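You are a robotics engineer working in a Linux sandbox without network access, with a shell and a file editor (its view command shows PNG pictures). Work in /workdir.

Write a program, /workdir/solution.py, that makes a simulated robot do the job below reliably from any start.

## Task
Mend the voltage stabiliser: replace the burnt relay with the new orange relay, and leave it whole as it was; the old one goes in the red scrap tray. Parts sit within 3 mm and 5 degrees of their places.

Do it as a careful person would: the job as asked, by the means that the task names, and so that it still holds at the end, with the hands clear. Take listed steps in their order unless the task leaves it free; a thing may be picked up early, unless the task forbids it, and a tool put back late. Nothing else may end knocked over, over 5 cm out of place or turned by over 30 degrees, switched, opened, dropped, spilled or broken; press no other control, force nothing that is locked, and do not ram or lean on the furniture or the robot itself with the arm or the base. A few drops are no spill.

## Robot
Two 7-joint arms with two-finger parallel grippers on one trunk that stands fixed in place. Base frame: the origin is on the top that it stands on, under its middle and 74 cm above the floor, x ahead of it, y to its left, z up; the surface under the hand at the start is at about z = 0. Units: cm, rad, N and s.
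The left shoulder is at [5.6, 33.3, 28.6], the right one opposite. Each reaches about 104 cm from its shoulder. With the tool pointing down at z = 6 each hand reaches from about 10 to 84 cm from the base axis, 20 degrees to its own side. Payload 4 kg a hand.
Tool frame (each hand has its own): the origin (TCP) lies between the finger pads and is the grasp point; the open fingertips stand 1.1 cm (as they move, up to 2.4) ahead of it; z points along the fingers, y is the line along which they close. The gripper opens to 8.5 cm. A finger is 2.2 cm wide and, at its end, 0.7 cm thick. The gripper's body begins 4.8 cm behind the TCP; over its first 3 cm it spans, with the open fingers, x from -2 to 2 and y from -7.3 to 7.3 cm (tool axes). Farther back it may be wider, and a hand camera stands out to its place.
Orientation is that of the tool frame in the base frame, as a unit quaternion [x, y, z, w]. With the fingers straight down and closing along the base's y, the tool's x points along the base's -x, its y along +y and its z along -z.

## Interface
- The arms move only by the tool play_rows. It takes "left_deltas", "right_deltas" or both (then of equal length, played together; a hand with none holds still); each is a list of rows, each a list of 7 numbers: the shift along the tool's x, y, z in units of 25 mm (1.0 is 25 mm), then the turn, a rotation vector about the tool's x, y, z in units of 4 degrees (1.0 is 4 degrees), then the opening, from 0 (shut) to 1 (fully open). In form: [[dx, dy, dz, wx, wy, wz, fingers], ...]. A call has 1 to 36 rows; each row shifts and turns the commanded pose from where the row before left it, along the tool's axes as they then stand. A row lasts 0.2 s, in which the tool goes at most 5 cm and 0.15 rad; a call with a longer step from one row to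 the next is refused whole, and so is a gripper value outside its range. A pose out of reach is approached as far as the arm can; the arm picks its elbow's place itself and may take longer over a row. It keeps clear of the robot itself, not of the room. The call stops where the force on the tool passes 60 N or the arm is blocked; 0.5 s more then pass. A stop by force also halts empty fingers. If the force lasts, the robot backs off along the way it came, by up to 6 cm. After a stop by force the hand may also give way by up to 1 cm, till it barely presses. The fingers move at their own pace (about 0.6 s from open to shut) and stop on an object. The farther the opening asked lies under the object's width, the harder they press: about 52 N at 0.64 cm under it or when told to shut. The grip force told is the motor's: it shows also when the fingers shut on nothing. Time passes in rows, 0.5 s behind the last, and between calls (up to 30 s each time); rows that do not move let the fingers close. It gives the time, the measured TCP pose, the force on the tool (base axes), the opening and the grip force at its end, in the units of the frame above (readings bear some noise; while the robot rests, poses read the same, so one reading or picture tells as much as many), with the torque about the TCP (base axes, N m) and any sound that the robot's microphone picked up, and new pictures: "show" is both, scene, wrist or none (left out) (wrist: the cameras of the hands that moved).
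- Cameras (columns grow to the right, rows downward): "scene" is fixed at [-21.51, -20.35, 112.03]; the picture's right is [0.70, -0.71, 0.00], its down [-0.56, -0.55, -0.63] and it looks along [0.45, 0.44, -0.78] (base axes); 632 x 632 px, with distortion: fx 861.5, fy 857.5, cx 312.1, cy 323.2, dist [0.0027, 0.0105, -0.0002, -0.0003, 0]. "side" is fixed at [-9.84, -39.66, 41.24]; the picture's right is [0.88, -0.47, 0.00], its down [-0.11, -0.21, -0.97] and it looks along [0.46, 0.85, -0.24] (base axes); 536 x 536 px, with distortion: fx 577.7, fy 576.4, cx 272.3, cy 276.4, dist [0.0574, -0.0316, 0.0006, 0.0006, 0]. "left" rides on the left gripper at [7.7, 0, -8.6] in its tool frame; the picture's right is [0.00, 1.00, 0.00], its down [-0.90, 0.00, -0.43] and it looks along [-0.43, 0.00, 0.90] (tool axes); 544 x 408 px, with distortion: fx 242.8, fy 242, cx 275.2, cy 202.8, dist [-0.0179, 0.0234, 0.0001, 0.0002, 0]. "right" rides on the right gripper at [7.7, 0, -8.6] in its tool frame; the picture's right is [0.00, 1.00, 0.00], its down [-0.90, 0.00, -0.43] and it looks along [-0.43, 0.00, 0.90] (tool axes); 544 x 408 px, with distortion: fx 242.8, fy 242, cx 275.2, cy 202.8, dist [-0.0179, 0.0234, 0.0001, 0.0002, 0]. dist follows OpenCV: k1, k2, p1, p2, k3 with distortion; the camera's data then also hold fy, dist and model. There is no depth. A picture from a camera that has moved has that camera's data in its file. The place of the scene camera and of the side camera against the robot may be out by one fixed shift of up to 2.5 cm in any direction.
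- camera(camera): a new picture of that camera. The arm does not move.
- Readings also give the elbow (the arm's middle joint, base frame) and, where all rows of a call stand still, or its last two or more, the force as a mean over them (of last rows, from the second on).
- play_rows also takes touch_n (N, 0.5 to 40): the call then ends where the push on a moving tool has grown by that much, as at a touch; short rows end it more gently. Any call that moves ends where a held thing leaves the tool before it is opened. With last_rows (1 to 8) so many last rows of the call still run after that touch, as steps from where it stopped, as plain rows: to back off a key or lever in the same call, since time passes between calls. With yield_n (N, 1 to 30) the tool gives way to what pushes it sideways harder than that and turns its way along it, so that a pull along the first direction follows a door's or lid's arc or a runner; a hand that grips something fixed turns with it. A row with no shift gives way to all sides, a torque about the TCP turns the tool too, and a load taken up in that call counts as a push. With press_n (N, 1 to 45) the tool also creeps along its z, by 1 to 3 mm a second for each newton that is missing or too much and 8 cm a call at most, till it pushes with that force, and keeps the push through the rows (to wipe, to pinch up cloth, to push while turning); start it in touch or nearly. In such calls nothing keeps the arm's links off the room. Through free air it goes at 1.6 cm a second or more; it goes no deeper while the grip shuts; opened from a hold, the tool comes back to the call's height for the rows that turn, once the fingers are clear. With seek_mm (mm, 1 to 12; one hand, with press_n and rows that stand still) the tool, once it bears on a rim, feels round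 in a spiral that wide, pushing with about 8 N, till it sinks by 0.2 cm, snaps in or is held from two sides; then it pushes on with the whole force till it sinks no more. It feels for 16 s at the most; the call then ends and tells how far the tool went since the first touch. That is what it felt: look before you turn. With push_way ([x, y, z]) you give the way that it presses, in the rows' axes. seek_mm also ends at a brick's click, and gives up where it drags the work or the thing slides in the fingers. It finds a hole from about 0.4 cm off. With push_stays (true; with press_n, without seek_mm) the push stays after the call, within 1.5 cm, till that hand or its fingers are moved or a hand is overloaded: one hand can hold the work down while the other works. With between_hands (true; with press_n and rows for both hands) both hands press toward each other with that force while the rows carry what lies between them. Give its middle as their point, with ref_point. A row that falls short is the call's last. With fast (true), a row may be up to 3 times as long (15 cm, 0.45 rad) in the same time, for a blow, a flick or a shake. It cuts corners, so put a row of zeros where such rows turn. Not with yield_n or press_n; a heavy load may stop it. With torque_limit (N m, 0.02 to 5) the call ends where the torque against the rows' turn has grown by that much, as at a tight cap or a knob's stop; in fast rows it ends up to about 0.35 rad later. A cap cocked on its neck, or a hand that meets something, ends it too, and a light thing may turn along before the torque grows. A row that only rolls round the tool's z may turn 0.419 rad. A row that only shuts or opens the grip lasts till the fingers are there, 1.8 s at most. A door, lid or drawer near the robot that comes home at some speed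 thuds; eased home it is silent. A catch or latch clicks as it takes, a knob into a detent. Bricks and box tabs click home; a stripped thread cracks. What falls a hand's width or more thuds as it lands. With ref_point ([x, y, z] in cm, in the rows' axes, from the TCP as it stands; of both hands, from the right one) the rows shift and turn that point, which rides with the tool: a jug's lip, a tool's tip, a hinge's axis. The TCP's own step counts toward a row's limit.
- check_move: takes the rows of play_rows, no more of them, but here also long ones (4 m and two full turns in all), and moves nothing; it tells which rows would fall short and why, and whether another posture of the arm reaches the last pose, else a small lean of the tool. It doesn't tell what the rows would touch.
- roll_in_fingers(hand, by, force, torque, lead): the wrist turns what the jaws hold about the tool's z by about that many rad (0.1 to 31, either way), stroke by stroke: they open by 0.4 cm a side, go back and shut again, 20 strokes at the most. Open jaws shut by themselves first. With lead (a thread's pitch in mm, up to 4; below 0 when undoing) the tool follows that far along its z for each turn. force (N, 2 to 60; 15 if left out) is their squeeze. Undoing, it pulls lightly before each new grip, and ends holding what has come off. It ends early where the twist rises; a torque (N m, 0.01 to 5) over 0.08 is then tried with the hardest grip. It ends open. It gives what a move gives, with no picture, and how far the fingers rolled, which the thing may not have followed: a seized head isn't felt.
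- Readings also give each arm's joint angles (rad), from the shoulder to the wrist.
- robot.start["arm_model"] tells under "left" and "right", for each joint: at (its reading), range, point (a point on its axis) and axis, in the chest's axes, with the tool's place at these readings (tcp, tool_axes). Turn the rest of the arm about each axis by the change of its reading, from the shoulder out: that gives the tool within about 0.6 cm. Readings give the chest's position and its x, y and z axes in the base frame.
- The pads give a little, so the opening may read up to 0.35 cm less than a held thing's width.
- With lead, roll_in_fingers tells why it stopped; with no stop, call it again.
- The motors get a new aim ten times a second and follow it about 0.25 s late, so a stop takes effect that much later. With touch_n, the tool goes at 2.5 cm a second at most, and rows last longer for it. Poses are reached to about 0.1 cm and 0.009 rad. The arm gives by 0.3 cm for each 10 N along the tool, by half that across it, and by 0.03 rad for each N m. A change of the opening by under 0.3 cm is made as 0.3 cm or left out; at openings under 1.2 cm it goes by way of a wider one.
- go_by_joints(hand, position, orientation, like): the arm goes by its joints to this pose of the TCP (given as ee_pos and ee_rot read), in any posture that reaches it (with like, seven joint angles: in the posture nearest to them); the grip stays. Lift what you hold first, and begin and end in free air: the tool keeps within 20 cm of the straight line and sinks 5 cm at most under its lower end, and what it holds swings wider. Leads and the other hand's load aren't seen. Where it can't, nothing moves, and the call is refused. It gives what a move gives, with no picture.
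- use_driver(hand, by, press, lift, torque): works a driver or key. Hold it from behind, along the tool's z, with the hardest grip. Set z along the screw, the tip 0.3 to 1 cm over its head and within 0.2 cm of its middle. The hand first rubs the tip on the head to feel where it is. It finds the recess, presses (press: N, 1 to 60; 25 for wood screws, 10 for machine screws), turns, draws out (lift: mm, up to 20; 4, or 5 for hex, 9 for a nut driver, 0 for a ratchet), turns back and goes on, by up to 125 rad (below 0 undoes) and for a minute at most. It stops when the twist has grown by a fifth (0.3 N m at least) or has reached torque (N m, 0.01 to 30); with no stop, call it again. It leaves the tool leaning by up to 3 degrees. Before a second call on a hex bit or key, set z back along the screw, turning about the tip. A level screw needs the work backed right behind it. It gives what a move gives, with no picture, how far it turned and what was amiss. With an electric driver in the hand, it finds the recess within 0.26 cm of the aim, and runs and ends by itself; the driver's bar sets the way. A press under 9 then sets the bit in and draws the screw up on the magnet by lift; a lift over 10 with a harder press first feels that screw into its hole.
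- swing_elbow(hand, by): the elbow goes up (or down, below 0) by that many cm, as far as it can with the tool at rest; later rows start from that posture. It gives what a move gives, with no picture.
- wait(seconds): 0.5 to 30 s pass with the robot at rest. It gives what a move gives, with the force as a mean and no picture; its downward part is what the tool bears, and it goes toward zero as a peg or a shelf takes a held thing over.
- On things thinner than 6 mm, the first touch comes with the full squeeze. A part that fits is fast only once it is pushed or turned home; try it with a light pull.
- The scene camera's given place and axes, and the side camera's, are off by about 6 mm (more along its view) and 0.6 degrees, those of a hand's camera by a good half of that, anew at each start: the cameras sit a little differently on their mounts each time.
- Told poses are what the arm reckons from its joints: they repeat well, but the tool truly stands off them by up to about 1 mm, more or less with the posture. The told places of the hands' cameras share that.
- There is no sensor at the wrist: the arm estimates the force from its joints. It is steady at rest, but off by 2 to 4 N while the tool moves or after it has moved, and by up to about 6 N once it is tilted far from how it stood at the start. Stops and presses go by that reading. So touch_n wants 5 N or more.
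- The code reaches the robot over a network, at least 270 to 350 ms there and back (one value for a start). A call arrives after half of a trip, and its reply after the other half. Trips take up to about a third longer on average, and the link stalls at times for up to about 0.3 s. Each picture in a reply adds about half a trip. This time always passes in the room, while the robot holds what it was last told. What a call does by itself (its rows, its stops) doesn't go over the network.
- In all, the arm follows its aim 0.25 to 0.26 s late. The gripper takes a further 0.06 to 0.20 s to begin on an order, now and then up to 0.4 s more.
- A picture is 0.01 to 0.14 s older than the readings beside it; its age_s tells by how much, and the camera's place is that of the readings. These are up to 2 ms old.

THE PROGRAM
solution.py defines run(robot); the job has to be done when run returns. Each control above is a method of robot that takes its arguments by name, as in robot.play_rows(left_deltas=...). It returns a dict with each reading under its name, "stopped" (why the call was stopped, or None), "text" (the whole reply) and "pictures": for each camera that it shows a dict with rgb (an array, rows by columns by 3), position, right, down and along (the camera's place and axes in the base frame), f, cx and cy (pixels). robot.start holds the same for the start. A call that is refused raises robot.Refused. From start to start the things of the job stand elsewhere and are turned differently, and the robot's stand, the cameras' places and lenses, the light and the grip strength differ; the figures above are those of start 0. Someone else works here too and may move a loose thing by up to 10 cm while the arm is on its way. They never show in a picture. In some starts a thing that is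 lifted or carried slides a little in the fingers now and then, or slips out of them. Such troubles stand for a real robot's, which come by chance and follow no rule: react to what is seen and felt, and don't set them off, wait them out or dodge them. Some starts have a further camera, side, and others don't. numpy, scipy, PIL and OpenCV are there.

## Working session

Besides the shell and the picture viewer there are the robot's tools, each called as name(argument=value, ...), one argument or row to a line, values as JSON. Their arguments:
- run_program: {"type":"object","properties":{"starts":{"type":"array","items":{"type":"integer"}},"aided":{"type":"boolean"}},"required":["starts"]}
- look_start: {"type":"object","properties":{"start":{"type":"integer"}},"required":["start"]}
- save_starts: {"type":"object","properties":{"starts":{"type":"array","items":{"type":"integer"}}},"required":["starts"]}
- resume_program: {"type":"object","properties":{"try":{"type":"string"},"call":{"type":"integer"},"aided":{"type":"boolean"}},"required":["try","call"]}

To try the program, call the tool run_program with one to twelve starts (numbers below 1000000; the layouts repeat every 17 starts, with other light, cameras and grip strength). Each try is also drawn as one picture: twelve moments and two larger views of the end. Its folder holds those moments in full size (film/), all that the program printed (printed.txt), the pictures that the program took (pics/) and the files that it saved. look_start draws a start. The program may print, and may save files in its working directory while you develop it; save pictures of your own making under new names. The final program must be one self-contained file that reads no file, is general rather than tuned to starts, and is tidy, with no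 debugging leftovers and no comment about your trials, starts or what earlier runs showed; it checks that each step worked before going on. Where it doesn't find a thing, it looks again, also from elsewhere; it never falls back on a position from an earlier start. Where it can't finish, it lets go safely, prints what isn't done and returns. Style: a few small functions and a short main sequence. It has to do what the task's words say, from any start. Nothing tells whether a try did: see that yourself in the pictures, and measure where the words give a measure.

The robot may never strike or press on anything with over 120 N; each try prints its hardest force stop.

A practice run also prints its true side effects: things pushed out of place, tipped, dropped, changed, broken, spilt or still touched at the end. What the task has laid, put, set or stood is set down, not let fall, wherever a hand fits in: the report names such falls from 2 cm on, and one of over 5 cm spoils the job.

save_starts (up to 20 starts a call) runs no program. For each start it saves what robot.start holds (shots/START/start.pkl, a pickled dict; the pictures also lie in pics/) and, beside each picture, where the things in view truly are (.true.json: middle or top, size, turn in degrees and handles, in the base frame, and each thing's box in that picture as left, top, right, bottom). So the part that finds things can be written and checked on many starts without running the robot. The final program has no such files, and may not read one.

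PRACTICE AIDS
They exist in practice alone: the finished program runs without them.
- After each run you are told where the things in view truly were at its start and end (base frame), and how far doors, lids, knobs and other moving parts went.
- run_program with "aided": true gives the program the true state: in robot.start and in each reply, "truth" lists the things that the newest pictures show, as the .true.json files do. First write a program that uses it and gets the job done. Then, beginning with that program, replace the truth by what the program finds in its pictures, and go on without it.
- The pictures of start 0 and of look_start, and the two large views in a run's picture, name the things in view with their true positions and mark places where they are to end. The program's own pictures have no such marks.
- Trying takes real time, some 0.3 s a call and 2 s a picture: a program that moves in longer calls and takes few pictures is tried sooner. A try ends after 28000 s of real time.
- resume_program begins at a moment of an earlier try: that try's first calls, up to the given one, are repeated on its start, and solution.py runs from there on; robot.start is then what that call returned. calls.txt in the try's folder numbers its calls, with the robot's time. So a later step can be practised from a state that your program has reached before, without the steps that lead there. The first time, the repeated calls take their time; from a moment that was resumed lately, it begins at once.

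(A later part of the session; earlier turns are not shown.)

```bash
cd /workdir/dev; cat 10_geometry.py 15_things.py 20_vision.py
```

```text
"""Replace the burnt relay of the voltage stabiliser.

Lengths are in cm and angles in rad; a pose is a 4 x 4 matrix in the base frame.
"""
from contextlib import suppress
from dataclasses import dataclass, replace
from itertools import cycle, product

import cv2
import numpy as np
from numpy.linalg import inv, norm
from scipy import ndimage
from scipy.optimize import least_squares
from scipy.spatial.transform import Rotation


class Trouble(Exception):
    """A step did not work out."""


class Lost(Trouble):
    """A thing has to be found again; near is the pose about which to look first, if there is one."""

    def __init__(self, thing, near, why):
        super().__init__(f"the {thing.name} {why}")
        self.thing, self.near = thing, near


# ---------------------------------------------------------------- geometry

def shift(x=0.0, y=0.0, z=0.0):
    pose = np.eye(4)
    pose[:3, 3] = x, y, z
    return pose


def turn(x=0.0, y=0.0, z=0.0):
    pose = np.eye(4)
    pose[:3, :3] = cv2.Rodrigues(np.array([x, y, z], float))[0]
    return pose


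def flat(x, y, yaw, z=0.0):
    return shift(x, y, z) @ turn(z=yaw)


def apply(pose, points):
    return np.asarray(points) @ pose[:3, :3].T + pose[:3, 3]


def unit(vectors):
    return vectors / (norm(vectors, axis=-1, keepdims=True) + 1e-9)


def heading(vector):
    return np.arctan2(vector[1], vector[0])


def wrap(angle):
    return (angle + np.pi) % (2 * np.pi) - np.pi


def apart(poses, pose):
    """Distance and angle from one pose, or each of many, to another."""
    cosine = (np.sum(poses[..., :3, :3] * pose[:3, :3], axis=(-2, -1)) - 1) / 2
    return norm(poses[..., :3, 3] - pose[:3, 3], axis=-1), np.arccos(np.clip(cosine, -1, 1))


def spun(poses, degrees):
    """The poses turned about the vertical, in steps of so many degrees."""
    return np.array([turn(z=yaw) @ pose for pose in poses for yaw in np.radians(np.arange(0, 360, degrees))])


def spun_in_place(pose, degrees):
    return shift(*pose[:3, 3]) @ spun([shift(*-pose[:3, 3]) @ pose], degrees)


def placed(poses, places):
    """Each of the poses shifted to each of the places."""
    moved = np.tile(poses, (len(places), 1, 1))
    moved[:, :3, 3] += np.repeat(places, len(poses), axis=0)
    return moved


def around(point, radius, step):
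    """A level grid of places about a point."""
    line = np.arange(-radius, radius + step / 2, step)
    return np.array([(x, y, 0) for x, y in product(line, line)]) + point


def tool_pose(point, yaw, lean):
    """Fingers down and the camera towards yaw; a positive lean swings the fingertips that way."""
    return shift(*point) @ turn(z=yaw) @ turn(x=np.pi) @ turn(y=lean)


def yaw_and_lean(tool):
    return heading(tool[:3, 1]) + np.pi / 2, np.arctan2(tool[2, 0], -tool[2, 2])


def fingertip_lead(opening):
    """How far the fingertips, which swing on links, stand ahead of the TCP."""
    return np.sqrt(5.7 ** 2 - (opening / 2 - 0.5) ** 2) - 3.28


def beyond(value, limit):
    return np.maximum(value - limit, 0.0) ** 2


# ---------------------------------------------------------------- the things

# Weights on red, green, blue and their spread that are higher on a thing than around it.
ORANGE, GOLD, RED = (1.0, -0.8, -0.6, 0), (0.3, 0.4, -0.9, 0), (0.5, -1.5, 0.5, 0)
GREEN, PALE, WHITE = (-1.0, 0.6, -0.2, 0), (-0.3, 0.5, 0.6, 0), (-1.0, 0.8, 0.6, 0)
DARK, BLACK = (0, -0.5, -0.6, 0), (-0.25, -0.2, -0.2, 0)
GREY, SMOKY = (-0.15, -0.15, -0.15, -0.7), (-0.4, -0.4, -0.4, -0.6)
TOP, BOTTOM, SIDES = [(0, 0, 1)], [(0, 0, -1)], [(1, 0, 0), (-1, 0, 0), (0, 1, 0), (0, -1, 0)]
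SAMPLE = [("point", "d", 3), ("along", "d", 3), ("front", "d", 3), ("side", "d", 3), ("colour", "d", 4)]


def box(centre, size, colour, spacing, faces=TOP + BOTTOM + SIDES):
    """Samples along the edges that can outline the coloured faces of a box.

    A sample holds its point, the way along the edge, the normal of a coloured face, that of the face
    beside it if that is coloured too, and the colour.
    """
    samples = []
    for front, out in product(faces, TOP + BOTTOM + SIDES):
        along = np.cross(front, out)
        length, count = np.abs(along) @ size, round(np.abs(along) @ np.divide(size, spacing))
        for i in range(count):
            point = centre + np.add(front, out) * size / 2 + along * length * ((i + 0.5) / count - 0.5)
            samples.append((point, along, front, out if out in faces else (0, 0, 0), colour))
    return np.array(samples, SAMPLE)


def rests(*ways):
    """Poses from heights and degrees of tilt about x and y."""
    return [shift(z=height) @ turn(*np.radians(tilt)) for height, *tilt in ways]


@dataclass(eq=False)
class Thing:
    name: str
    rough: np.ndarray  # the outline that it is sought by
    fine: np.ndarray  # the outline that it is fitted by
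    strength: float  # the least strength of its colour
    found: float  # the least likeness at which a search has found it
    there: float  # the least likeness at which it is still where it was
    close: float  # the same, with the fingers right at it
    grid: int  # cm between the places of a search
    degrees: int  # between the turns of a search
    rests: list  # its poses at rest on the table, upright first and the rare ones from the fourth on
    blocks: list  # boxes (centre, size) that enclose it, the widest one first
    holds: tuple = ()  # blocks to grip it by: (pose, size, how far the fingers may slant to their z, cost)
    balls: tuple = ()  # balls (x, y, z, radius) that enclose it


# The stabiliser's frame lies on the table: x along the row of relays, y towards their stripes.
CASE, BOARD = ((0, 0, 3.5), (19.85, 12.35, 7.0)), ((0, 0, 7.4), (15.4, 5.4, 0.8))
SOCKETS = np.array([(x, 0, 9.5) for x in (-5, 0, 5)])
COVER_SEAT = shift(z=13.5)
BODY, SHELL = ((0, 0, 0), (2.8, 2.4, 3.4)), ((0, 0, 0.2), (2.8, 2.4, 2.95))
PINS = [box((x, 0.5, -2.25), (0.5, 0.1, 0.7), GOLD, 0.25, SIDES[2:]) for x in (-0.7, 0.7)]
# The cover's long edges are easily mistaken for those of other things, so its short ones get as many samples.
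HOOD_MIDDLE = shift(z=-3.8)
HANDLE_AND_HOOD = np.hstack([box((0, 0, 0), (6.7, 1.35, 2.0), SMOKY, (1.7, 0.35, 0.5)),
                             box(HOOD_MIDDLE[:3, 3], (16.1, 6.0, 5.4), SMOKY, (2.0, 0.75, 0.7))])
WALLS, TRAY_FLOOR = ((0, 0, 1.5), (9.8, 11.8, 2.8)), 0.4

STABILISER = Thing(
    "stabiliser",
    rough=np.hstack([box(*CASE, PALE, 2.0, TOP), box(*BOARD, GREEN, 2.0, TOP + SIDES),
                     *(box(socket + SHELL[0], SHELL[1], ORANGE, 0.8, TOP + SIDES) for socket in SOCKETS)]),
    fine=np.hstack([box(*CASE, PALE, 0.6, TOP), box(*BOARD, GREEN, 0.6, TOP + SIDES),
                    *(box((0.8 * vent, -4.8, 7), (0.3, 1.4, 0), DARK, 0.58, TOP) for vent in range(-10, 11))]),
    strength=-1.0, found=0.6, there=0.6, close=0.3, grid=2, degrees=10, rests=[shift()],
    blocks=[CASE, (SOCKETS[1], (12.8, 2.4, 3.4))])
TRAY = Thing(
    "scrap tray", rough=box(*WALLS, RED, 2.0), fine=box(*WALLS, RED, 0.8),
    strength=-0.2, found=0.55, there=0.62, close=0.3, grid=2, degrees=15, rests=[shift()],
    blocks=[((0, 0, 0.2), (9.8, 11.8, 0.4)), *(((x, 0, 1.5), (0.2, 11.8, 3)) for x in (-4.8, 4.8)),
            *(((0, y, 1.5), (9.8, 0.2, 3)) for y in (-5.8, 5.8))])
NEW = Thing(
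    "new relay", rough=box(*SHELL, ORANGE, 1.0, TOP + SIDES),
    fine=np.hstack([box(*SHELL, ORANGE, 0.4, TOP + SIDES), box((0, 0.8, 1.7), (2.5, 0.55, 0), WHITE, 0.4, TOP),
                    box((0, 0, -1.5), (2.8, 2.4, 0.4), BLACK, 0.4, BOTTOM + SIDES), *PINS]),
    strength=0.3, found=0.43, there=0.33, close=0.25, grid=1, degrees=45,
    rests=rests((2.6, 0, 0), (1.2, 90, 0), (1.2, -90, 0), (1.4, 0, 90), (1.4, 0, -90), (1.7, 180, 0)),
    blocks=[((0, 0, -0.45), (2.8, 2.4, 4.3))], balls=((0, 0, -0.4, 2.3),),
    holds=((shift(), BODY[1], np.pi, 0), (shift(z=-0.45) @ turn(y=np.pi / 2), (4.3, 2.4, 2.8), np.pi, 50)))
BURNT = replace(
    NEW, name="burnt relay", rough=box(*BODY, GREY, 1.0), fine=np.hstack([box(*BODY, GREY, 0.25), *PINS]),
    strength=-0.55, found=0.5, there=0.45, close=0.05)
COVER = Thing(
    "cover", rough=HANDLE_AND_HOOD[::2], fine=HANDLE_AND_HOOD,
    strength=-1.0, found=0.46, there=0.37, close=0.15, grid=1, degrees=20,
    rests=rests((6.5, 0, 0), (3.1, 90, 0), (1.25, 138.5, 0), (8.1, 0, 90), (8.1, 0, -90)),
    blocks=[((0, 0, -2.75), (16.2, 6.2, 7.5))],
    holds=((shift(), (7.0, 1.4, 2.0), 1.32, 0),  # the handle, then the end walls, long walls and corners
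           *((shift(x, 0, -5.9) @ turn(np.pi), (0.2, 9, 9), 0.65, 10) for x in (-8, 8)),
           *((shift(0, y, -6.1) @ turn(np.pi), (9, 0.2, 9), 0.8, 10) for y in (-3, 3)),
           *((flat(7.2 * x, 2.6 * y, heading((x, y)), -3.75) @ turn(y=np.pi / 2), (5.5, 9, 9), 0.8, 10)
             for x, y in product((-1, 1), repeat=2))),
    balls=tuple((x, 0, -3.5, 4.0) for x in (-5.5, 0, 5.5)))


def hidden_by_case(case, eyes, points):
    """Whether the lines of sight to points lower than the stabiliser's top pass through that top."""
    eyes, points, (length, width, height) = apply(inv(case), eyes), apply(inv(case), points), CASE[1]
    share = (eyes[..., 2:] - height) / (eyes[..., 2:] - points[..., 2:])
    crossing = np.abs(eyes + share * (points - eyes))[..., :2]
    return (points[..., 2] < height - 0.5) & (crossing < (length / 2 + 0.4, width / 2 + 0.4)).all(axis=-1)


# ---------------------------------------------------------------- seeing

# How far a fit tends to shift and turn a thing, by the base's axes, and the camera on its mount.
ON_ITS_LEVEL, ANYHOW = (2, 2, 0, 0, 0, 0.3), (2, 2, 1, 0.2, 0.2, 0.3)
WITH_MOUNT = (*ON_ITS_LEVEL, 0.35, 0.35, 0.35, 0.007, 0.007, 0.007)
DOUBT = 0.12  # the likeness taken off a fit that does not rest squarely on the table


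class View:
    """A picture from a hand's camera, blank where the fingers are. Known holds the poses of things."""

    def __init__(self, arm, picture, known):
        self.arm, self.known, self.told = arm, known, np.eye(4)
        self.told[:3] = np.transpose([picture[key] for key in ("right", "down", "along", "position")])
        self.lens = np.array([[picture["f"], 0, picture["cx"]],
                              [0, picture.get("fy", picture["f"]), picture["cy"]], [0, 0, 1]])
        rgb = cv2.undistort(np.float32(picture["rgb"]), self.lens, np.float64(picture.get("dist", [0] * 5)))
        self.rgb = cv2.GaussianBlur(rgb, (0, 0), 0.7)
        gap, tip = arm.read("opening") / 2 - 0.25, fingertip_lead(arm.read("opening")) + 0.4
        half = np.array([(-1.0, gap * 0.7, -4.0), (-1.2, gap, -2.0), (-1.2, gap, tip), (1.5, gap, tip),
                         (1.5, gap + 1.7, tip), (1.8, gap + 2.3, -2.2), (1.8, 12.0, -4.0), (-4.0, 12.0, -6.0)])
        hand = self.pixels(apply(self.seen(arm.pose()), np.vstack([half, half[::-1] * (1, -1, 1)])))
        hidden = cv2.fillPoly(np.uint8(cv2.erode(rgb.max(axis=2), np.ones((7, 7))) == 0), [np.int32(hand)], 1)
        self.colours = np.dstack([self.rgb, np.ptp(self.rgb, axis=2)])
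        self.colours[hidden > 0] = np.nan

    def seen(self, pose, mount_error=None):
        """A pose, or many, in the camera's frame."""
        error = self.arm.mount_error if mount_error is None else mount_error
        return inv(self.told @ shift(*error[:3]) @ turn(*error[3:])) @ pose

    def pixels(self, points):
        return points[..., :2] / np.maximum(points[..., 2:], 0.1) * self.lens.diagonal()[:2] + self.lens[:2, 2]

    def sample(self, image, points):
        """The values of an image of this view at rows of points in the camera's frame."""
        pixels, values = np.float32(self.pixels(points)), np.zeros(points.shape[:2] + image.shape[2:], "f")
        for rows in (slice(i, i + 30000) for i in range(0, len(pixels), 30000)):
            values[rows] = cv2.remap(image, pixels[rows], None, cv2.INTER_LINEAR, borderValue=(np.nan,) * 4)
        return values

    def strength(self, points, colour):
        """How strongly a colour shows at points in the base frame."""
        colours = self.sample(self.colours, apply(self.seen(np.eye(4)), points[:, None]))[:, 0]
        return colours @ colour / (colours[:, :3].mean(axis=1) + 25)

    def table(self):
        """An image that is 1 on plain wood or mat, -1 at edges within those colours, and 0 elsewhere."""
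        rgb = cv2.GaussianBlur(self.rgb, (0, 0), 1.0) + 5
        white = rgb[rgb.min(axis=2) >= np.percentile(rgb.min(axis=2), 92)].mean(axis=0)
        tone = np.log(rgb / white)
        red, green, blue = np.moveaxis(tone, -1, 0)
        wood = (np.abs(green - blue - 0.38) < 0.23) & (np.abs(red - green - 0.24) < 0.16)
        mat = (np.abs(green - red - 0.25) < 0.17) & (green - blue < 0.2)
        seen = (green > -1.5) & np.isfinite(self.colours[..., 0])
        patches = ndimage.label(ndimage.binary_opening((wood | mat) & seen, np.ones((3, 3))))[0]
        large = (patches > 0) & (np.bincount(patches.ravel())[patches] > 0.025 * patches.size)
        edge = norm(cv2.morphologyEx(tone, cv2.MORPH_GRADIENT, np.ones((5, 5))), axis=2) > 0.35
        return np.float32(large * np.where(edge, -1, 1))

    def profiles(self, shape, poses, offsets):
        """Colour strength across the outlines of a shape, from inside out, at each of the poses.

        Also gives the pose and the sample of the shape that each profile belongs to.
        """
        seen = self.seen(poses)
        eyes = -np.einsum("nij,ni->nj", seen[:, :3, :3], seen[:, :3, 3])
        along, front, side = (eyes @ shape[way].T - (shape["point"] * shape[way]).sum(axis=1)
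                              for way in ("along", "front", "side"))
        pose, sample = np.nonzero((front > 0) & (side <= 0) & (np.abs(along) < 0.9 * norm(eyes, axis=1)[:, None]))
        points = np.einsum("nij,nj->ni", seen[pose, :3, :3], shape["point"][sample]) + seen[pose, :3, 3]
        across = unit(np.cross(points, np.einsum("nij,nj->ni", seen[pose, :3, :3], shape["along"][sample])))
        colours = self.sample(self.colours, points[:, None] + offsets[:, None] * across[:, None])
        if STABILISER in self.known:
            colours[hidden_by_case(self.seen(self.known[STABILISER]), (0, 0, 0), points)] = np.nan
        strength = np.einsum("nkc,nc->nk", colours, shape["colour"][sample])
        return strength / (colours[..., :3].mean(axis=(1, 2)) + 25)[:, None], pose, sample, points, across

    def edges(self, shape, pose, reach):
        """For outline points: the normals of the planes through the camera and the edges near them."""
        offsets = np.linspace(-reach, reach, 25)
        strength, _, sample, points, across = self.profiles(shape, pose[None], offsets)
        drop = np.nan_to_num(strength[:, :-4] - strength[:, 4:])
        peak = drop.argmax(axis=1)[:, None]
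        top = drop.max(axis=1, keepdims=True)
        share = np.maximum(drop - 0.6 * top, 0) * (np.abs(np.arange(21) - peak) <= 4) + 1e-9
        offset = share @ offsets[2:-2] / share.sum(axis=1)
        normals = unit(across - points * (offset / norm(points, axis=1) ** 2)[:, None])
        weight = np.clip(top / 0.08 - 0.25, 0, 1) * (peak % 20 > 0)
        return shape["point"][sample], normals * weight


def likeness(views, shape, poses, reach, hidden=0.0, count=2):
    """For each pose, the share of the shape's outline that shows as it should in the best few views.

    Hidden tells how much a stretch of the outline counts that cannot be seen.
    """
    scores = []
    for view in views:
        strength, pose = view.profiles(shape, poses, reach * np.array([-1, -0.5, 0.5, 1]))[:2]
        votes = np.nan_to_num(np.tanh((strength - strength[:, ::-1])[:, :2] / 0.1).mean(axis=1), nan=hidden)
        scores.append(np.bincount(pose, votes, len(poses)) / (np.bincount(pose, None, len(poses)) + 1e-9))
    return np.sort(scores, axis=0)[-count:].mean(axis=0)


def shows(views, thing, pose, reach, least):
    """Whether what can be seen of a thing's outline has at least that likeness."""
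    return likeness(views, thing.fine, pose[None], reach, least - 0.03)[0] >= least


def refine(views, shape, pose, play, reaches):
    """Fit a pose to the edges. What has no play is held fixed."""
    arm, mount_error = views[0].arm, views[0].arm.mount_error
    play = np.pad(play, (0, 12 - len(play)))
    change = np.zeros(np.count_nonzero(play))

    def unpack(change):
        values = np.diag(play)[:, play > 0] @ change
        moved = shift(*pose[:3, 3] + values[:3]) @ turn(*values[3:6]) @ shift(*-pose[:3, 3]) @ pose
        return moved, mount_error + values[6:]

    def misfit(change):
        moved, error = unpack(change)
        gaps = [(unit(apply(view.seen(moved, error), points)) * normals).sum(axis=1) * view.lens[0, 0]
                for view, (points, normals) in zip(views, found)]
        return np.concatenate([*gaps, *[change / 3] * 9])

    for reach in reaches:
        found = [view.edges(shape, unpack(change)[0], reach) for view in views]
        change = least_squares(misfit, change, loss="cauchy", f_scale=0.7, xtol=1e-3, ftol=1e-4).x
        arm.mount_error = unpack(change)[1]
    return unpack(change)[0]


def match(views, thing, pose, play=ON_ITS_LEVEL):
    """Fit a thing from a pose near its own. Gives the likeness and the pose."""
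    pose = refine(views, thing.rough, pose, play, (0.4 + 0.4 * thing.grid, 0.6))
    pose = refine(views, thing.fine, pose, play, (0.4, 0.4))
    return likeness(views, thing.fine, pose[None], 0.2)[0], pose


def peaks(poses, scores, count, gap):
    """The best few poses that are unlike each other, the best one first."""
    chosen = []
    while len(chosen) < count and len(poses):
        chosen.append(poses[scores.argmax()])
        distance, angle = apart(poses, chosen[-1])
        keep = ((distance >= gap) | (angle >= 0.4)) & (scores > 0)
        poses, scores = poses[keep], scores[keep]
    return np.array(chosen)


def in_batches(score, poses):
    return np.concatenate([[], *(score(poses[i:i + 2000]) for i in range(0, len(poses), 2000))])


def find(views, thing, poses, tries, play=ON_ITS_LEVEL):
    """Try a thing at each of the poses, and match it from the best few."""
    reach = 0.4 + 0.4 * thing.grid
    scores = in_batches(lambda batch: likeness(views, thing.rough, batch, reach), poses)
    return [match(views, thing, pose, play) for pose in peaks(poses, scores, tries, 2 * reach)]


def best(fits):
    return max(fits, key=lambda fit: fit[0], default=(0.0, None))


def coloured(views, thing, rest, places):
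    """Those places at which some view has the main colour of a thing that rests there."""
    colour, middle = thing.rough["colour"][0], thing.blocks[0][0]
    return places[np.any([view.strength(places + apply(rest, middle), colour) > thing.strength
                          for view in views], axis=0)]
```

```bash
cd /workdir/dev; cat 30_room.py 40_arm.py
```

```text
# ---------------------------------------------------------------- free space

CELLS = np.stack(np.meshgrid(np.arange(-20.0, 80), np.arange(-80.0, 81), 0.0, indexing="ij"), axis=-1)[:, :, 0]
LEVELS = np.arange(28.0)
STEEPEST, TALLEST = 8.0, 0.1  # limits to an unknown thing's height, per cm from its edge and per cell of its area


class Room:
    """For each 1 cm cell: how high things may stand there, and whether it is bare table."""

    def __init__(self, heights, bare, blocks):
        patches = ndimage.label(heights > 0)[0]
        slopes, areas = ndimage.distance_transform_edt(heights > 0), np.bincount(patches.ravel())[patches]
        self.heights, self.bare = np.min([heights, STEEPEST * slopes, TALLEST * areas], axis=0) - 1, bare.copy()
        self.tops = np.zeros(bare.shape)  # of the known things alone
        for pose, size in blocks:
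            inside, top = footprint(pose, size, 0.5), round(pose[2, 3] + np.abs(pose[2, :3]) @ size / 2)
            self.heights[inside], self.bare[inside] = np.maximum(self.heights[inside], top), False
            self.tops = np.maximum(self.tops, top * inside)
        free = (np.arange(50) > self.heights[..., None]) | (self.heights[..., None] < 1)
        self.distances = ndimage.distance_transform_edt(free)

    def crowding(self, poses, balls):
        """A cost for each pose at which the balls come near something that stands on the table."""
        index = np.moveaxis(ball_places(poses, balls) - CELLS[0, 0], -1, 0)
        gaps = ndimage.map_coordinates(self.distances, index, order=1, mode="nearest") - balls[:, 3]
        return (2 * beyond(2.3, gaps) + 20 * beyond(0.8, gaps)).sum(axis=1)

    def fall(self, poses, points):
        """How far the points at each pose are from resting on the table or a known thing."""
        x, y, z = np.moveaxis(ball_places(poses, points) - CELLS[0, 0], -1, 0)
        least, most = ((z - ndimage.map_coordinates(tops, (x, y), order=0)).min(axis=1)
                       for tops in (self.tops, ndimage.minimum_filter(self.tops, 3)))
        return np.clip(0, least, most)

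    def spots(self, part, rest):
        """Poses on the bare table ahead for a part in that resting pose, with a cost for tight ones."""
        space = ndimage.distance_transform_edt(self.bare & (CELLS[..., 0] > 4))
        poses = placed(spun([rest], 15), CELLS[::2, ::2][space[::2, ::2] > 3])
        balls = np.array(part.balls)
        index = np.moveaxis(ball_places(poses, balls) - CELLS[0, 0], -1, 0)[:2]
        spare = (ndimage.map_coordinates(space, index, order=1) - balls[:, 3]).min(axis=1)
        return poses[spare > -0.7], (0.3 * beyond(3.0, spare) + 20 * beyond(0.7, spare))[spare > -0.7]


def ball_places(poses, balls):
    return np.einsum("nij,kj->nki", poses[:, :3, :3], balls[:, :3]) + poses[:, None, :3, 3]


def footprint(pose, size, margin):
    """The cells under a box about pose that rests on one of its faces."""
    local = apply(inv(pose), CELLS + (0, 0, pose[2, 3]))
    return (np.abs(local) <= np.divide(size, 2) + margin).all(axis=-1)


def map_table(views):
    """Heights and bare cells of the table: space is free along each line of sight that ends on it."""
    voxels = CELLS.reshape(-1, 1, 3) + LEVELS[:, None] * (0, 0, 1)
    votes = np.nan_to_num([view.sample(view.table(), apply(view.seen(np.eye(4)), voxels)) for view in views])
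    heights = np.where((np.abs(votes) > 0.5).any(axis=0), LEVELS, LEVELS[-1]).min(axis=1).reshape(CELLS.shape[:2])
    patches = ndimage.label(heights == 0)[0]
    table = patches == np.bincount(patches[patches > 0], minlength=2).argmax()
    return heights, table & (votes[..., 0].sum(axis=0) > 0.5).reshape(table.shape)




# ---------------------------------------------------------------- seeking the clear cover

RANDOM = np.random.default_rng(0)


def tumbled(room, places):
    """Poses in which the cover may have come to lie at the places: all usual ones, and some odd ones."""
    places = np.unique(places[:, :2] // 2 * 2, axis=0) @ np.eye(2, 3)
    tilts = np.radians(list(product(range(0, 181, 45), (0, 25, -25, 90))))
    usual = spun([shift(*-(rest @ HOOD_MIDDLE)[:2, 3]) @ rest for rest in COVER.rests[:3]], 12)
    odd = spun([shift(z=6) @ turn(y=pitch) @ turn(roll) @ inv(HOOD_MIDDLE) for roll, pitch in tilts], 12)
    poses = np.concatenate([placed([*usual, *RANDOM.choice(odd, 60)], [place]) for place in places])
    poses[:, 2, 3] -= in_batches(lambda batch: room.fall(batch, COVER.rough["point"][::2]), poses)
    return poses


def climb(score, poses, step):
    """Nudge each pose of the cover at random, by less and less, wherever that raises its score."""
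    for size in np.linspace(step, step / 3, 10):
        nudges = RANDOM.normal(size=(13, 6)) * np.linspace(0, size, 13)[:, None] / (1, 1, 1, 4, 8, 8)
        options = poses[:, None] @ HOOD_MIDDLE @ [shift(*n[:3]) @ turn(*n[3:]) for n in nudges] @ inv(HOOD_MIDDLE)
        scores = score(options.reshape(-1, 4, 4)).reshape(len(poses), -1)
        poses = options[np.arange(len(poses)), scores.argmax(axis=1)]
    return poses


def sift(views, count, room, poses):
    """Fit the cover, which shows only faintly, to so many of the views at once and from many poses."""
    def score(batch):
        return (likeness(views, shape, batch, reach, count=count)
                - 0.05 * np.sqrt(beyond(np.abs(room.fall(batch, COVER.rough["point"][::2])), 0.5)))

    for tries, reach, shape in ((150, 1.1, COVER.rough), (30, 0.6, COVER.fine), (10, 0.3, COVER.fine)):
        poses = climb(score, peaks(poses, in_batches(score, poses), tries, 2 * reach), reach)
    return list(zip(score(poses), poses))


def fit_cover(views, room, guess):
    """Fit the cover from all rolls about its long axis, preferring a pose at rest on the table."""
    changes = [shift(along) @ turn(np.radians(roll)) for along in (-2.5, 0, 2.5) for roll in range(0, 360, 24)]
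    score, pose = best(sift(views, 5, room, guess @ HOOD_MIDDLE @ changes @ inv(HOOD_MIDDLE)))
    pose = pose @ turn(z=np.pi * (pose[2, 1] < 0))  # rolled the same way as its rests are
    level = spun(COVER.rests, 1)
    level = placed(level[apart(level, pose)[1].argsort()[:11]], around((*pose[:2, 3], 0), 1.2, 0.2))
    return best([(score - DOUBT, pose), *zip(likeness(views, COVER.fine, level, 0.3, count=5), level)])
# ---------------------------------------------------------------- the arms

FULL_OPENING = 8.5
HOVER = 6.0
CAMERA = (7.7, 0.0, -8.6)
UNFIT = 250.0  # the cost from which on a tool pose is not used
# Balls (x, y, z, radius) in the tool frame around the knuckles, the cameras, the hand and the wrist.
HAND = np.array([(0, 3.2, -2, 1.5), (0, -3.2, -2, 1.5), (0, 4.6, -6, 2.2), (0, -4.6, -6, 2.2),
                 (8, 0, -9.3, 2.6), (6, 3, -15, 2.5), (6, -3, -15, 2.5), (-4, 0, -11, 2.4),
                 (0, 0, -10, 4.4), (0, 0, -16, 4.6), (0, 0, -23, 5), (0, 0, -31, 7)])
FINGERTIPS = np.array([(0, 2.6, 1.2, 1.2), (0, -2.6, 1.2, 1.2)])
FOREARM = np.array([(0, 0, -10, 5), (0, 0, -18, 5), (0, 0, -26, 5)])
# Ways to swing round the arm's foot: the share of its lean that the hand keeps, the widest radius, a cost.
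SWINGS = [(1, np.inf, 0), (0, np.inf, 2), (0, 26, 5), (0, 20, 8)]


class Arm:
    """One arm: its last readings, what it holds, and its moves."""

    def __init__(self, robot, side):
        model = robot.start["arm_model"][side]
        joints = np.array([*model["point"], model["tcp"]]) + robot.start["chest position"]
        self.robot, self.side, self.reply = robot, side, robot.start
        self.shoulder = np.array([*joints[0, :2], joints[1, 2]])
        self.links = norm(np.diff(joints[1::2], axis=0), axis=1)
        self.roll_sign = np.sign(model["axis"][0][2])
        self.outward = np.sign(self.shoulder[1])
        self.opening = FULL_OPENING
        self.part, self.in_hand, self.width = None, None, 0.0
        self.mount_error = np.zeros(6)
        self.sounds, self.mishaps = [], []

    def read(self, name):
        return self.reply[f"{self.side}_{name}"]

    def pose(self):
        return shift(*self.read("ee_pos")) @ turn(*Rotation.from_quat(self.read("ee_rot")).as_rotvec())

    def look(self, known):
        return View(self, self.robot.camera(camera=self.side)["pictures"][self.side], known)

    def rows(self, path, step, swing):
        rows = []
        for a, b in zip([self.pose(), *path], path):
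            move = inv(a) @ b
            spin = Rotation.from_matrix(move[:3, :3]).as_rotvec()
            count = int(max(norm(move[:3, 3]) / step, norm(spin) / swing)) + 1
            for i in range(count):
                ahead = move[:3, 3] @ turn(*spin * i / count)[:3, :3]
                rows.append([*ahead / count / 2.5, *np.degrees(spin) / count / 4,
                             self.opening / FULL_OPENING])
        return np.array(rows).tolist()

    def follow(self, path, step=3.5, **options):
        """Move through the poses of path. Returns why the arm stopped early, or None."""
        rows = self.rows(path, step, 0.13)
        for i in range(0, len(rows), 36):
            self.reply = self.robot.play_rows(**{f"{self.side}_deltas": rows[i:i + 36]}, **options)
            self.sounds.append(self.reply.get("heard") or "")
            if self.part and (self.read("opening") < self.width - 0.8 or "left the tool" in self.reply["text"]):
                part, self.part = self.part, None
                raise Lost(part, self.pose() @ self.in_hand, "has left the fingers")
            if self.reply["stopped"]:
                break
        return self.reply["stopped"]

    def can_follow(self, path):
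        try:
            reply = self.robot.check_move(**{f"{self.side}_deltas": self.rows(path, 100, 3)})
        except self.robot.Refused:
            return False
        return f"{self.side} hand would fall short" not in reply

    def rise(self, height, step=2.5, **options):
        return self.follow([shift(z=height) @ self.pose()], step, **options)

    def fingers(self, opening):
        self.opening = min(opening, FULL_OPENING)
        self.follow([self.pose()])

    def press(self, force, **options):
        self.follow([self.pose()] * 8, press_n=force, push_way=(-self.pose()[2, :3]).tolist(), **options)

    def ease_off(self):
        for _ in range(6):
            if self.read("ft_force")[2] > 10:
                self.rise(0.022 * self.read("ft_force")[2], 0.3)

    def back_off(self):
        self.rise(np.clip(30 - self.pose()[2, 3], 0, HOVER), 1.5)

    def let_go(self):
        part, self.part = self.part, None
        self.fingers(self.read("opening") + 1.2)
        if part is COVER:
            self.follow([self.pose() @ shift(z=-3.5)], 1.0)
        self.back_off()
        self.fingers(FULL_OPENING)

    def last_heard(self, sound, other):
        """Whether a sound was heard, and the other one not since."""
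        sounds = " ".join(self.sounds)
        return sounds.rfind(sound) > sounds.rfind(other)

    def mishaps_near(self, pose):
        return sum(apart(mishap, pose)[0] < HOVER + 2 for mishap in self.mishaps)

    def forearms(self, tools):
        """The forearm's poses with the elbow up: at the wrist, y along the elbow's axis, z away from it."""
        upper, fore, hand = self.links
        poses = tools @ shift(z=-hand)
        span = poses[:, :3, 3] - self.shoulder
        length, along, hinge = norm(span, axis=1), unit(span), unit(np.cross([0, 0, 1], span))
        cosine = np.clip((length ** 2 + fore ** 2 - upper ** 2) / (2 * length * fore), -1, 1)[:, None]
        ahead = cosine * along + np.sqrt(1 - cosine ** 2) * np.cross(hinge, along)
        poses[:, :3, :3] = np.stack([np.cross(hinge, ahead), hinge, ahead], axis=2)
        return poses

    def strain(self, room, tools):
        """A cost for tool poses that bring the joints near their ends, or the forearm near things."""
        forearms = self.forearms(tools)
        span = forearms[:, :3, 3] - self.shoulder
        length, radius = norm(span, axis=1), norm(span[:, :2], axis=1)
        x, y, z = np.einsum("nij,ni->jn", tools[:, :3, :3], forearms[:, :3, 2])
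        forward_bend = np.sum(forearms[:, :3, 0] * tools[:, :3, 2], axis=1)
        return (10 * beyond(26.0, length) + beyond(length, 67.0) + beyond(16.0, radius)
                + 300 * beyond(np.arccos(np.clip(z, -1, 1)), 1.8) + 100 * beyond(0.25, forward_bend)
                + 30 * beyond(np.abs(np.arctan2(y, x)), 2.6) + 30 * beyond(np.abs(heading(span.T)), 1.9)
                + room.crowding(forearms, FOREARM))

    def cost(self, room, tools):
        """A cost for tool poses: strain, and nearness to things, to the table and to earlier mishaps."""
        heights = ball_places(tools, HAND)[..., 2] - HAND[:, 3]
        costs = 10 * beyond(1.5, heights).sum(axis=1) + 0.1 * beyond(17.0, heights[:, -1])
        costs += UNFIT * (np.abs(tools[:, 2, 1]) > 0.75)  # one finger above the other
        if (costs >= UNFIT).all():
            return costs
        for mishap in self.mishaps:
            distance, angle = apart(tools, mishap)
            same_pinch = (distance < 3.5) & (np.abs(tools[:, :3, 1] @ mishap[:3, 1]) > 0.9)
            costs += 15 * (distance < HOVER + 1) * (angle < 0.4) + 20 * same_pinch
        costs += room.crowding(tools, HAND) + 0.2 * room.crowding(tools, FINGERTIPS)
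        return costs + self.strain(room, tools)

    def polar(self, tool):
        """A tool pose as radius, bearing and height about the arm's foot, twist and lean."""
        out = tool[:2, 3] - self.shoulder[:2]
        yaw, lean = yaw_and_lean(tool)
        return np.array([norm(out), heading(out), tool[2, 3], wrap(yaw - heading(out)), lean])

    def from_polar(self, radius, bearing, height, twist, lean):
        point = apply(flat(*self.shoulder[:2], bearing), [radius, 0, height])
        return tool_pose(point, bearing + twist, lean)

    def route(self, room, start, goal, part, in_hand):
        """The lowest clear way: up, round the arm's foot, if need be straightened or drawn in, and down."""
        a, b = self.polar(start), self.polar(goal)
        if np.allclose(start, self.pose()):
            joints = self.read("joint angles")
            twist = self.roll_sign * (joints[4] + joints[6])
            a[3] = twist + wrap(a[3] - twist)
        balls, arcs = np.vstack([HAND, load(part, in_hand)]), []
        for height, (leaning, widest, effort) in product(range(8, 45, 2), SWINGS):
            a[2], b[2] = max(a[2], height), max(b[2], height)
            between = np.linspace(a, b, 25) * (1, 1, 1, 1, leaning)
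            between[:, 0] = np.minimum(between[:, 0], widest)
            points = [*np.linspace(a, between[0], 3, False), *between, *np.linspace(between[-1], b, 4)[1:]]
            arc = np.array([self.from_polar(*point) for point in points])
            effort += 0.2 * self.strain(room, arc).max() + 0.1 * height
            arcs.append((room.crowding(arc, balls).sum() + effort, arc))
        return [*min(arcs, key=lambda entry: entry[0])[1][::3], goal]

    def route_to(self, room, goal):
        return self.route(room, self.pose(), goal, self.part, self.in_hand)

    def raise_elbow(self):
        """Bring the elbow back up if it has drifted to a side."""
        span = apply(self.pose(), (0, 0, -self.links[2])) - self.shoulder
        if abs((self.read("elbow") - self.shoulder) @ unit(np.cross([0, 0, 1], span))) > 10:
            self.reply = self.robot.swing_elbow(hand=self.side, by=20)

    def unwind(self, room):
        """If the upper arm or the wrist has rolled over, turn it back, high up and with both nearly straight."""
        joints, bearing = self.read("joint angles"), -0.6 * self.outward
        if abs(joints[2]) > 1.6 or joints[5] < 0:
            self.travel(room, self.from_polar(54, bearing, 42, 0, 0.9))
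            with suppress(self.robot.Refused):
                self.reply = self.robot.go_by_joints(
                    hand=self.side, position=self.read("ee_pos"), orientation=self.read("ee_rot"),
                    like=[float(self.roll_sign * bearing), 0, 0, 1.9, 0, 0.35, 0])
            log('   unwound', np.array(joints), np.array(self.read("joint angles")))  # DEV

    def travel(self, room, goal):
        stopped = self.follow(self.route_to(room, goal))
        if stopped or apart(self.pose(), goal)[0] > 1.0:
            raise Trouble(f"the {self.side} hand did not get to its place ({stopped})")
        self.raise_elbow()

    def travel_to_best(self, room, tools, penalties, above=0.0):
        """Travel to, or above, the cheapest of the tool poses that is in reach, and give its index."""
        for index in cheapest(tools, penalties + self.cost(room, tools) + way_cost(self.pose(), tools)):
            goal = shift(z=above) @ tools[index]
            if self.can_follow([*self.route_to(room, goal), tools[index]]):
                self.travel(room, goal)
                return index
        raise Trouble(f"the {self.side} hand finds no way to its place")


def load(part, in_hand):
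    """Balls in the tool frame around the fingertips and what they hold."""
    return np.vstack([FINGERTIPS, *((*apply(in_hand, ball[:3]), ball[3]) for ball in (part.balls if part else ()))])


def way_cost(start, tools):
    distance, angle = apart(tools, start)
    return 0.04 * distance + 0.3 * angle


def cheapest(tools, costs):
    """Indices of tool poses to try in turn; those like one that was tried move back in the queue."""
    for _ in range(30):
        if not np.less(costs, UNFIT).any():
            return
        index = np.argmin(costs)
        yield index
        distance, angle = apart(tools, tools[index])
        costs = costs + 4.0 * (distance < 10) * (angle < 1.0)
        costs[index] = UNFIT


def grips(part, at):
    """The ways to pinch a part between two side faces of a hold: (cost, tool pose in its frame, width)."""
    leans = np.radians(np.arange(-60, 61, 5))
    for (hold, size, slant, cost), axis, side, lean in product(part.holds, (0, 1), (1, -1), leans):
        block = at @ hold
        across, width = side * block[:3, axis], size[axis]
        if abs(across[2]) > 0.75 or width > FULL_OPENING:
            continue
        middle = shift(*block[:3, 3]) @ turn(z=heading(across)) @ turn(y=-np.arcsin(across[2]))
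        tips = inv(block) @ middle @ tool_pose((0, 0, 0), np.pi / 2, lean) @ shift(z=1.2)
        for up in (block[2, :3], np.array(TOP[0])):  # the tips stay above its underside and above its foot
            spare = up @ tips[:3, 3] - 1.1 * abs(up @ tips[:3, 0]) + np.abs(up) @ size / 2
            tips = shift(*up * max(0.3 - spare, 0)) @ tips
        if -tips[2, 2] >= np.cos(slant):
            yield cost + 8 * lean ** 2 + width, hold @ tips @ shift(z=-fingertip_lead(width)), width


def onward_cost(arm, room, part, poses, goals, penalties):
    """For poses of a part that differ in place and heading, the cost of taking it on to the best goal."""
    costs = np.full(len(poses), UNFIT)
    for cost, grip, _ in grips(part, poses[0]) if len(poses) else ():
        cost += np.min(penalties + arm.cost(room, goals @ grip), initial=UNFIT)
        if cost < UNFIT:
            costs = np.minimum(costs, 8 + cost + arm.cost(room, poses @ grip))
    return costs


def choose_grip(arm, room, part, at, goals, penalties):
    """The grip, and its width, with which the arm best takes the part to one of the goals."""
    choices, costs = [], []
    for cost, grip, width in grips(part, at):
        cost += arm.cost(room, (at @ grip)[None])[0]
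        if cost < UNFIT and len(goals):
            totals = cost + penalties + arm.cost(room, goals @ grip) + way_cost(at @ grip, goals @ grip)
            choices.append((grip, width, goals[totals.argmin()]))
            costs.append(totals.min())
    for index in cheapest(np.array([choice[0] for choice in choices]), costs):
        grip, width, goal = choices[index]
        above, above_goal = shift(z=HOVER) @ [at, goal] @ grip
        onward = arm.route(room, above, above_goal, part, inv(grip))
        log('   grip?', round(costs[index], 1), arm.polar(at @ grip), goal[:3, 3], arm.polar(goal @ grip))  # DEV
        if arm.can_follow([*arm.route_to(room, above), at @ grip, *onward, goal @ grip]):
            return grip, width
    arm.mishaps.append(at)
    raise Lost(part, at, "cannot be moved from where it seems to be")
```

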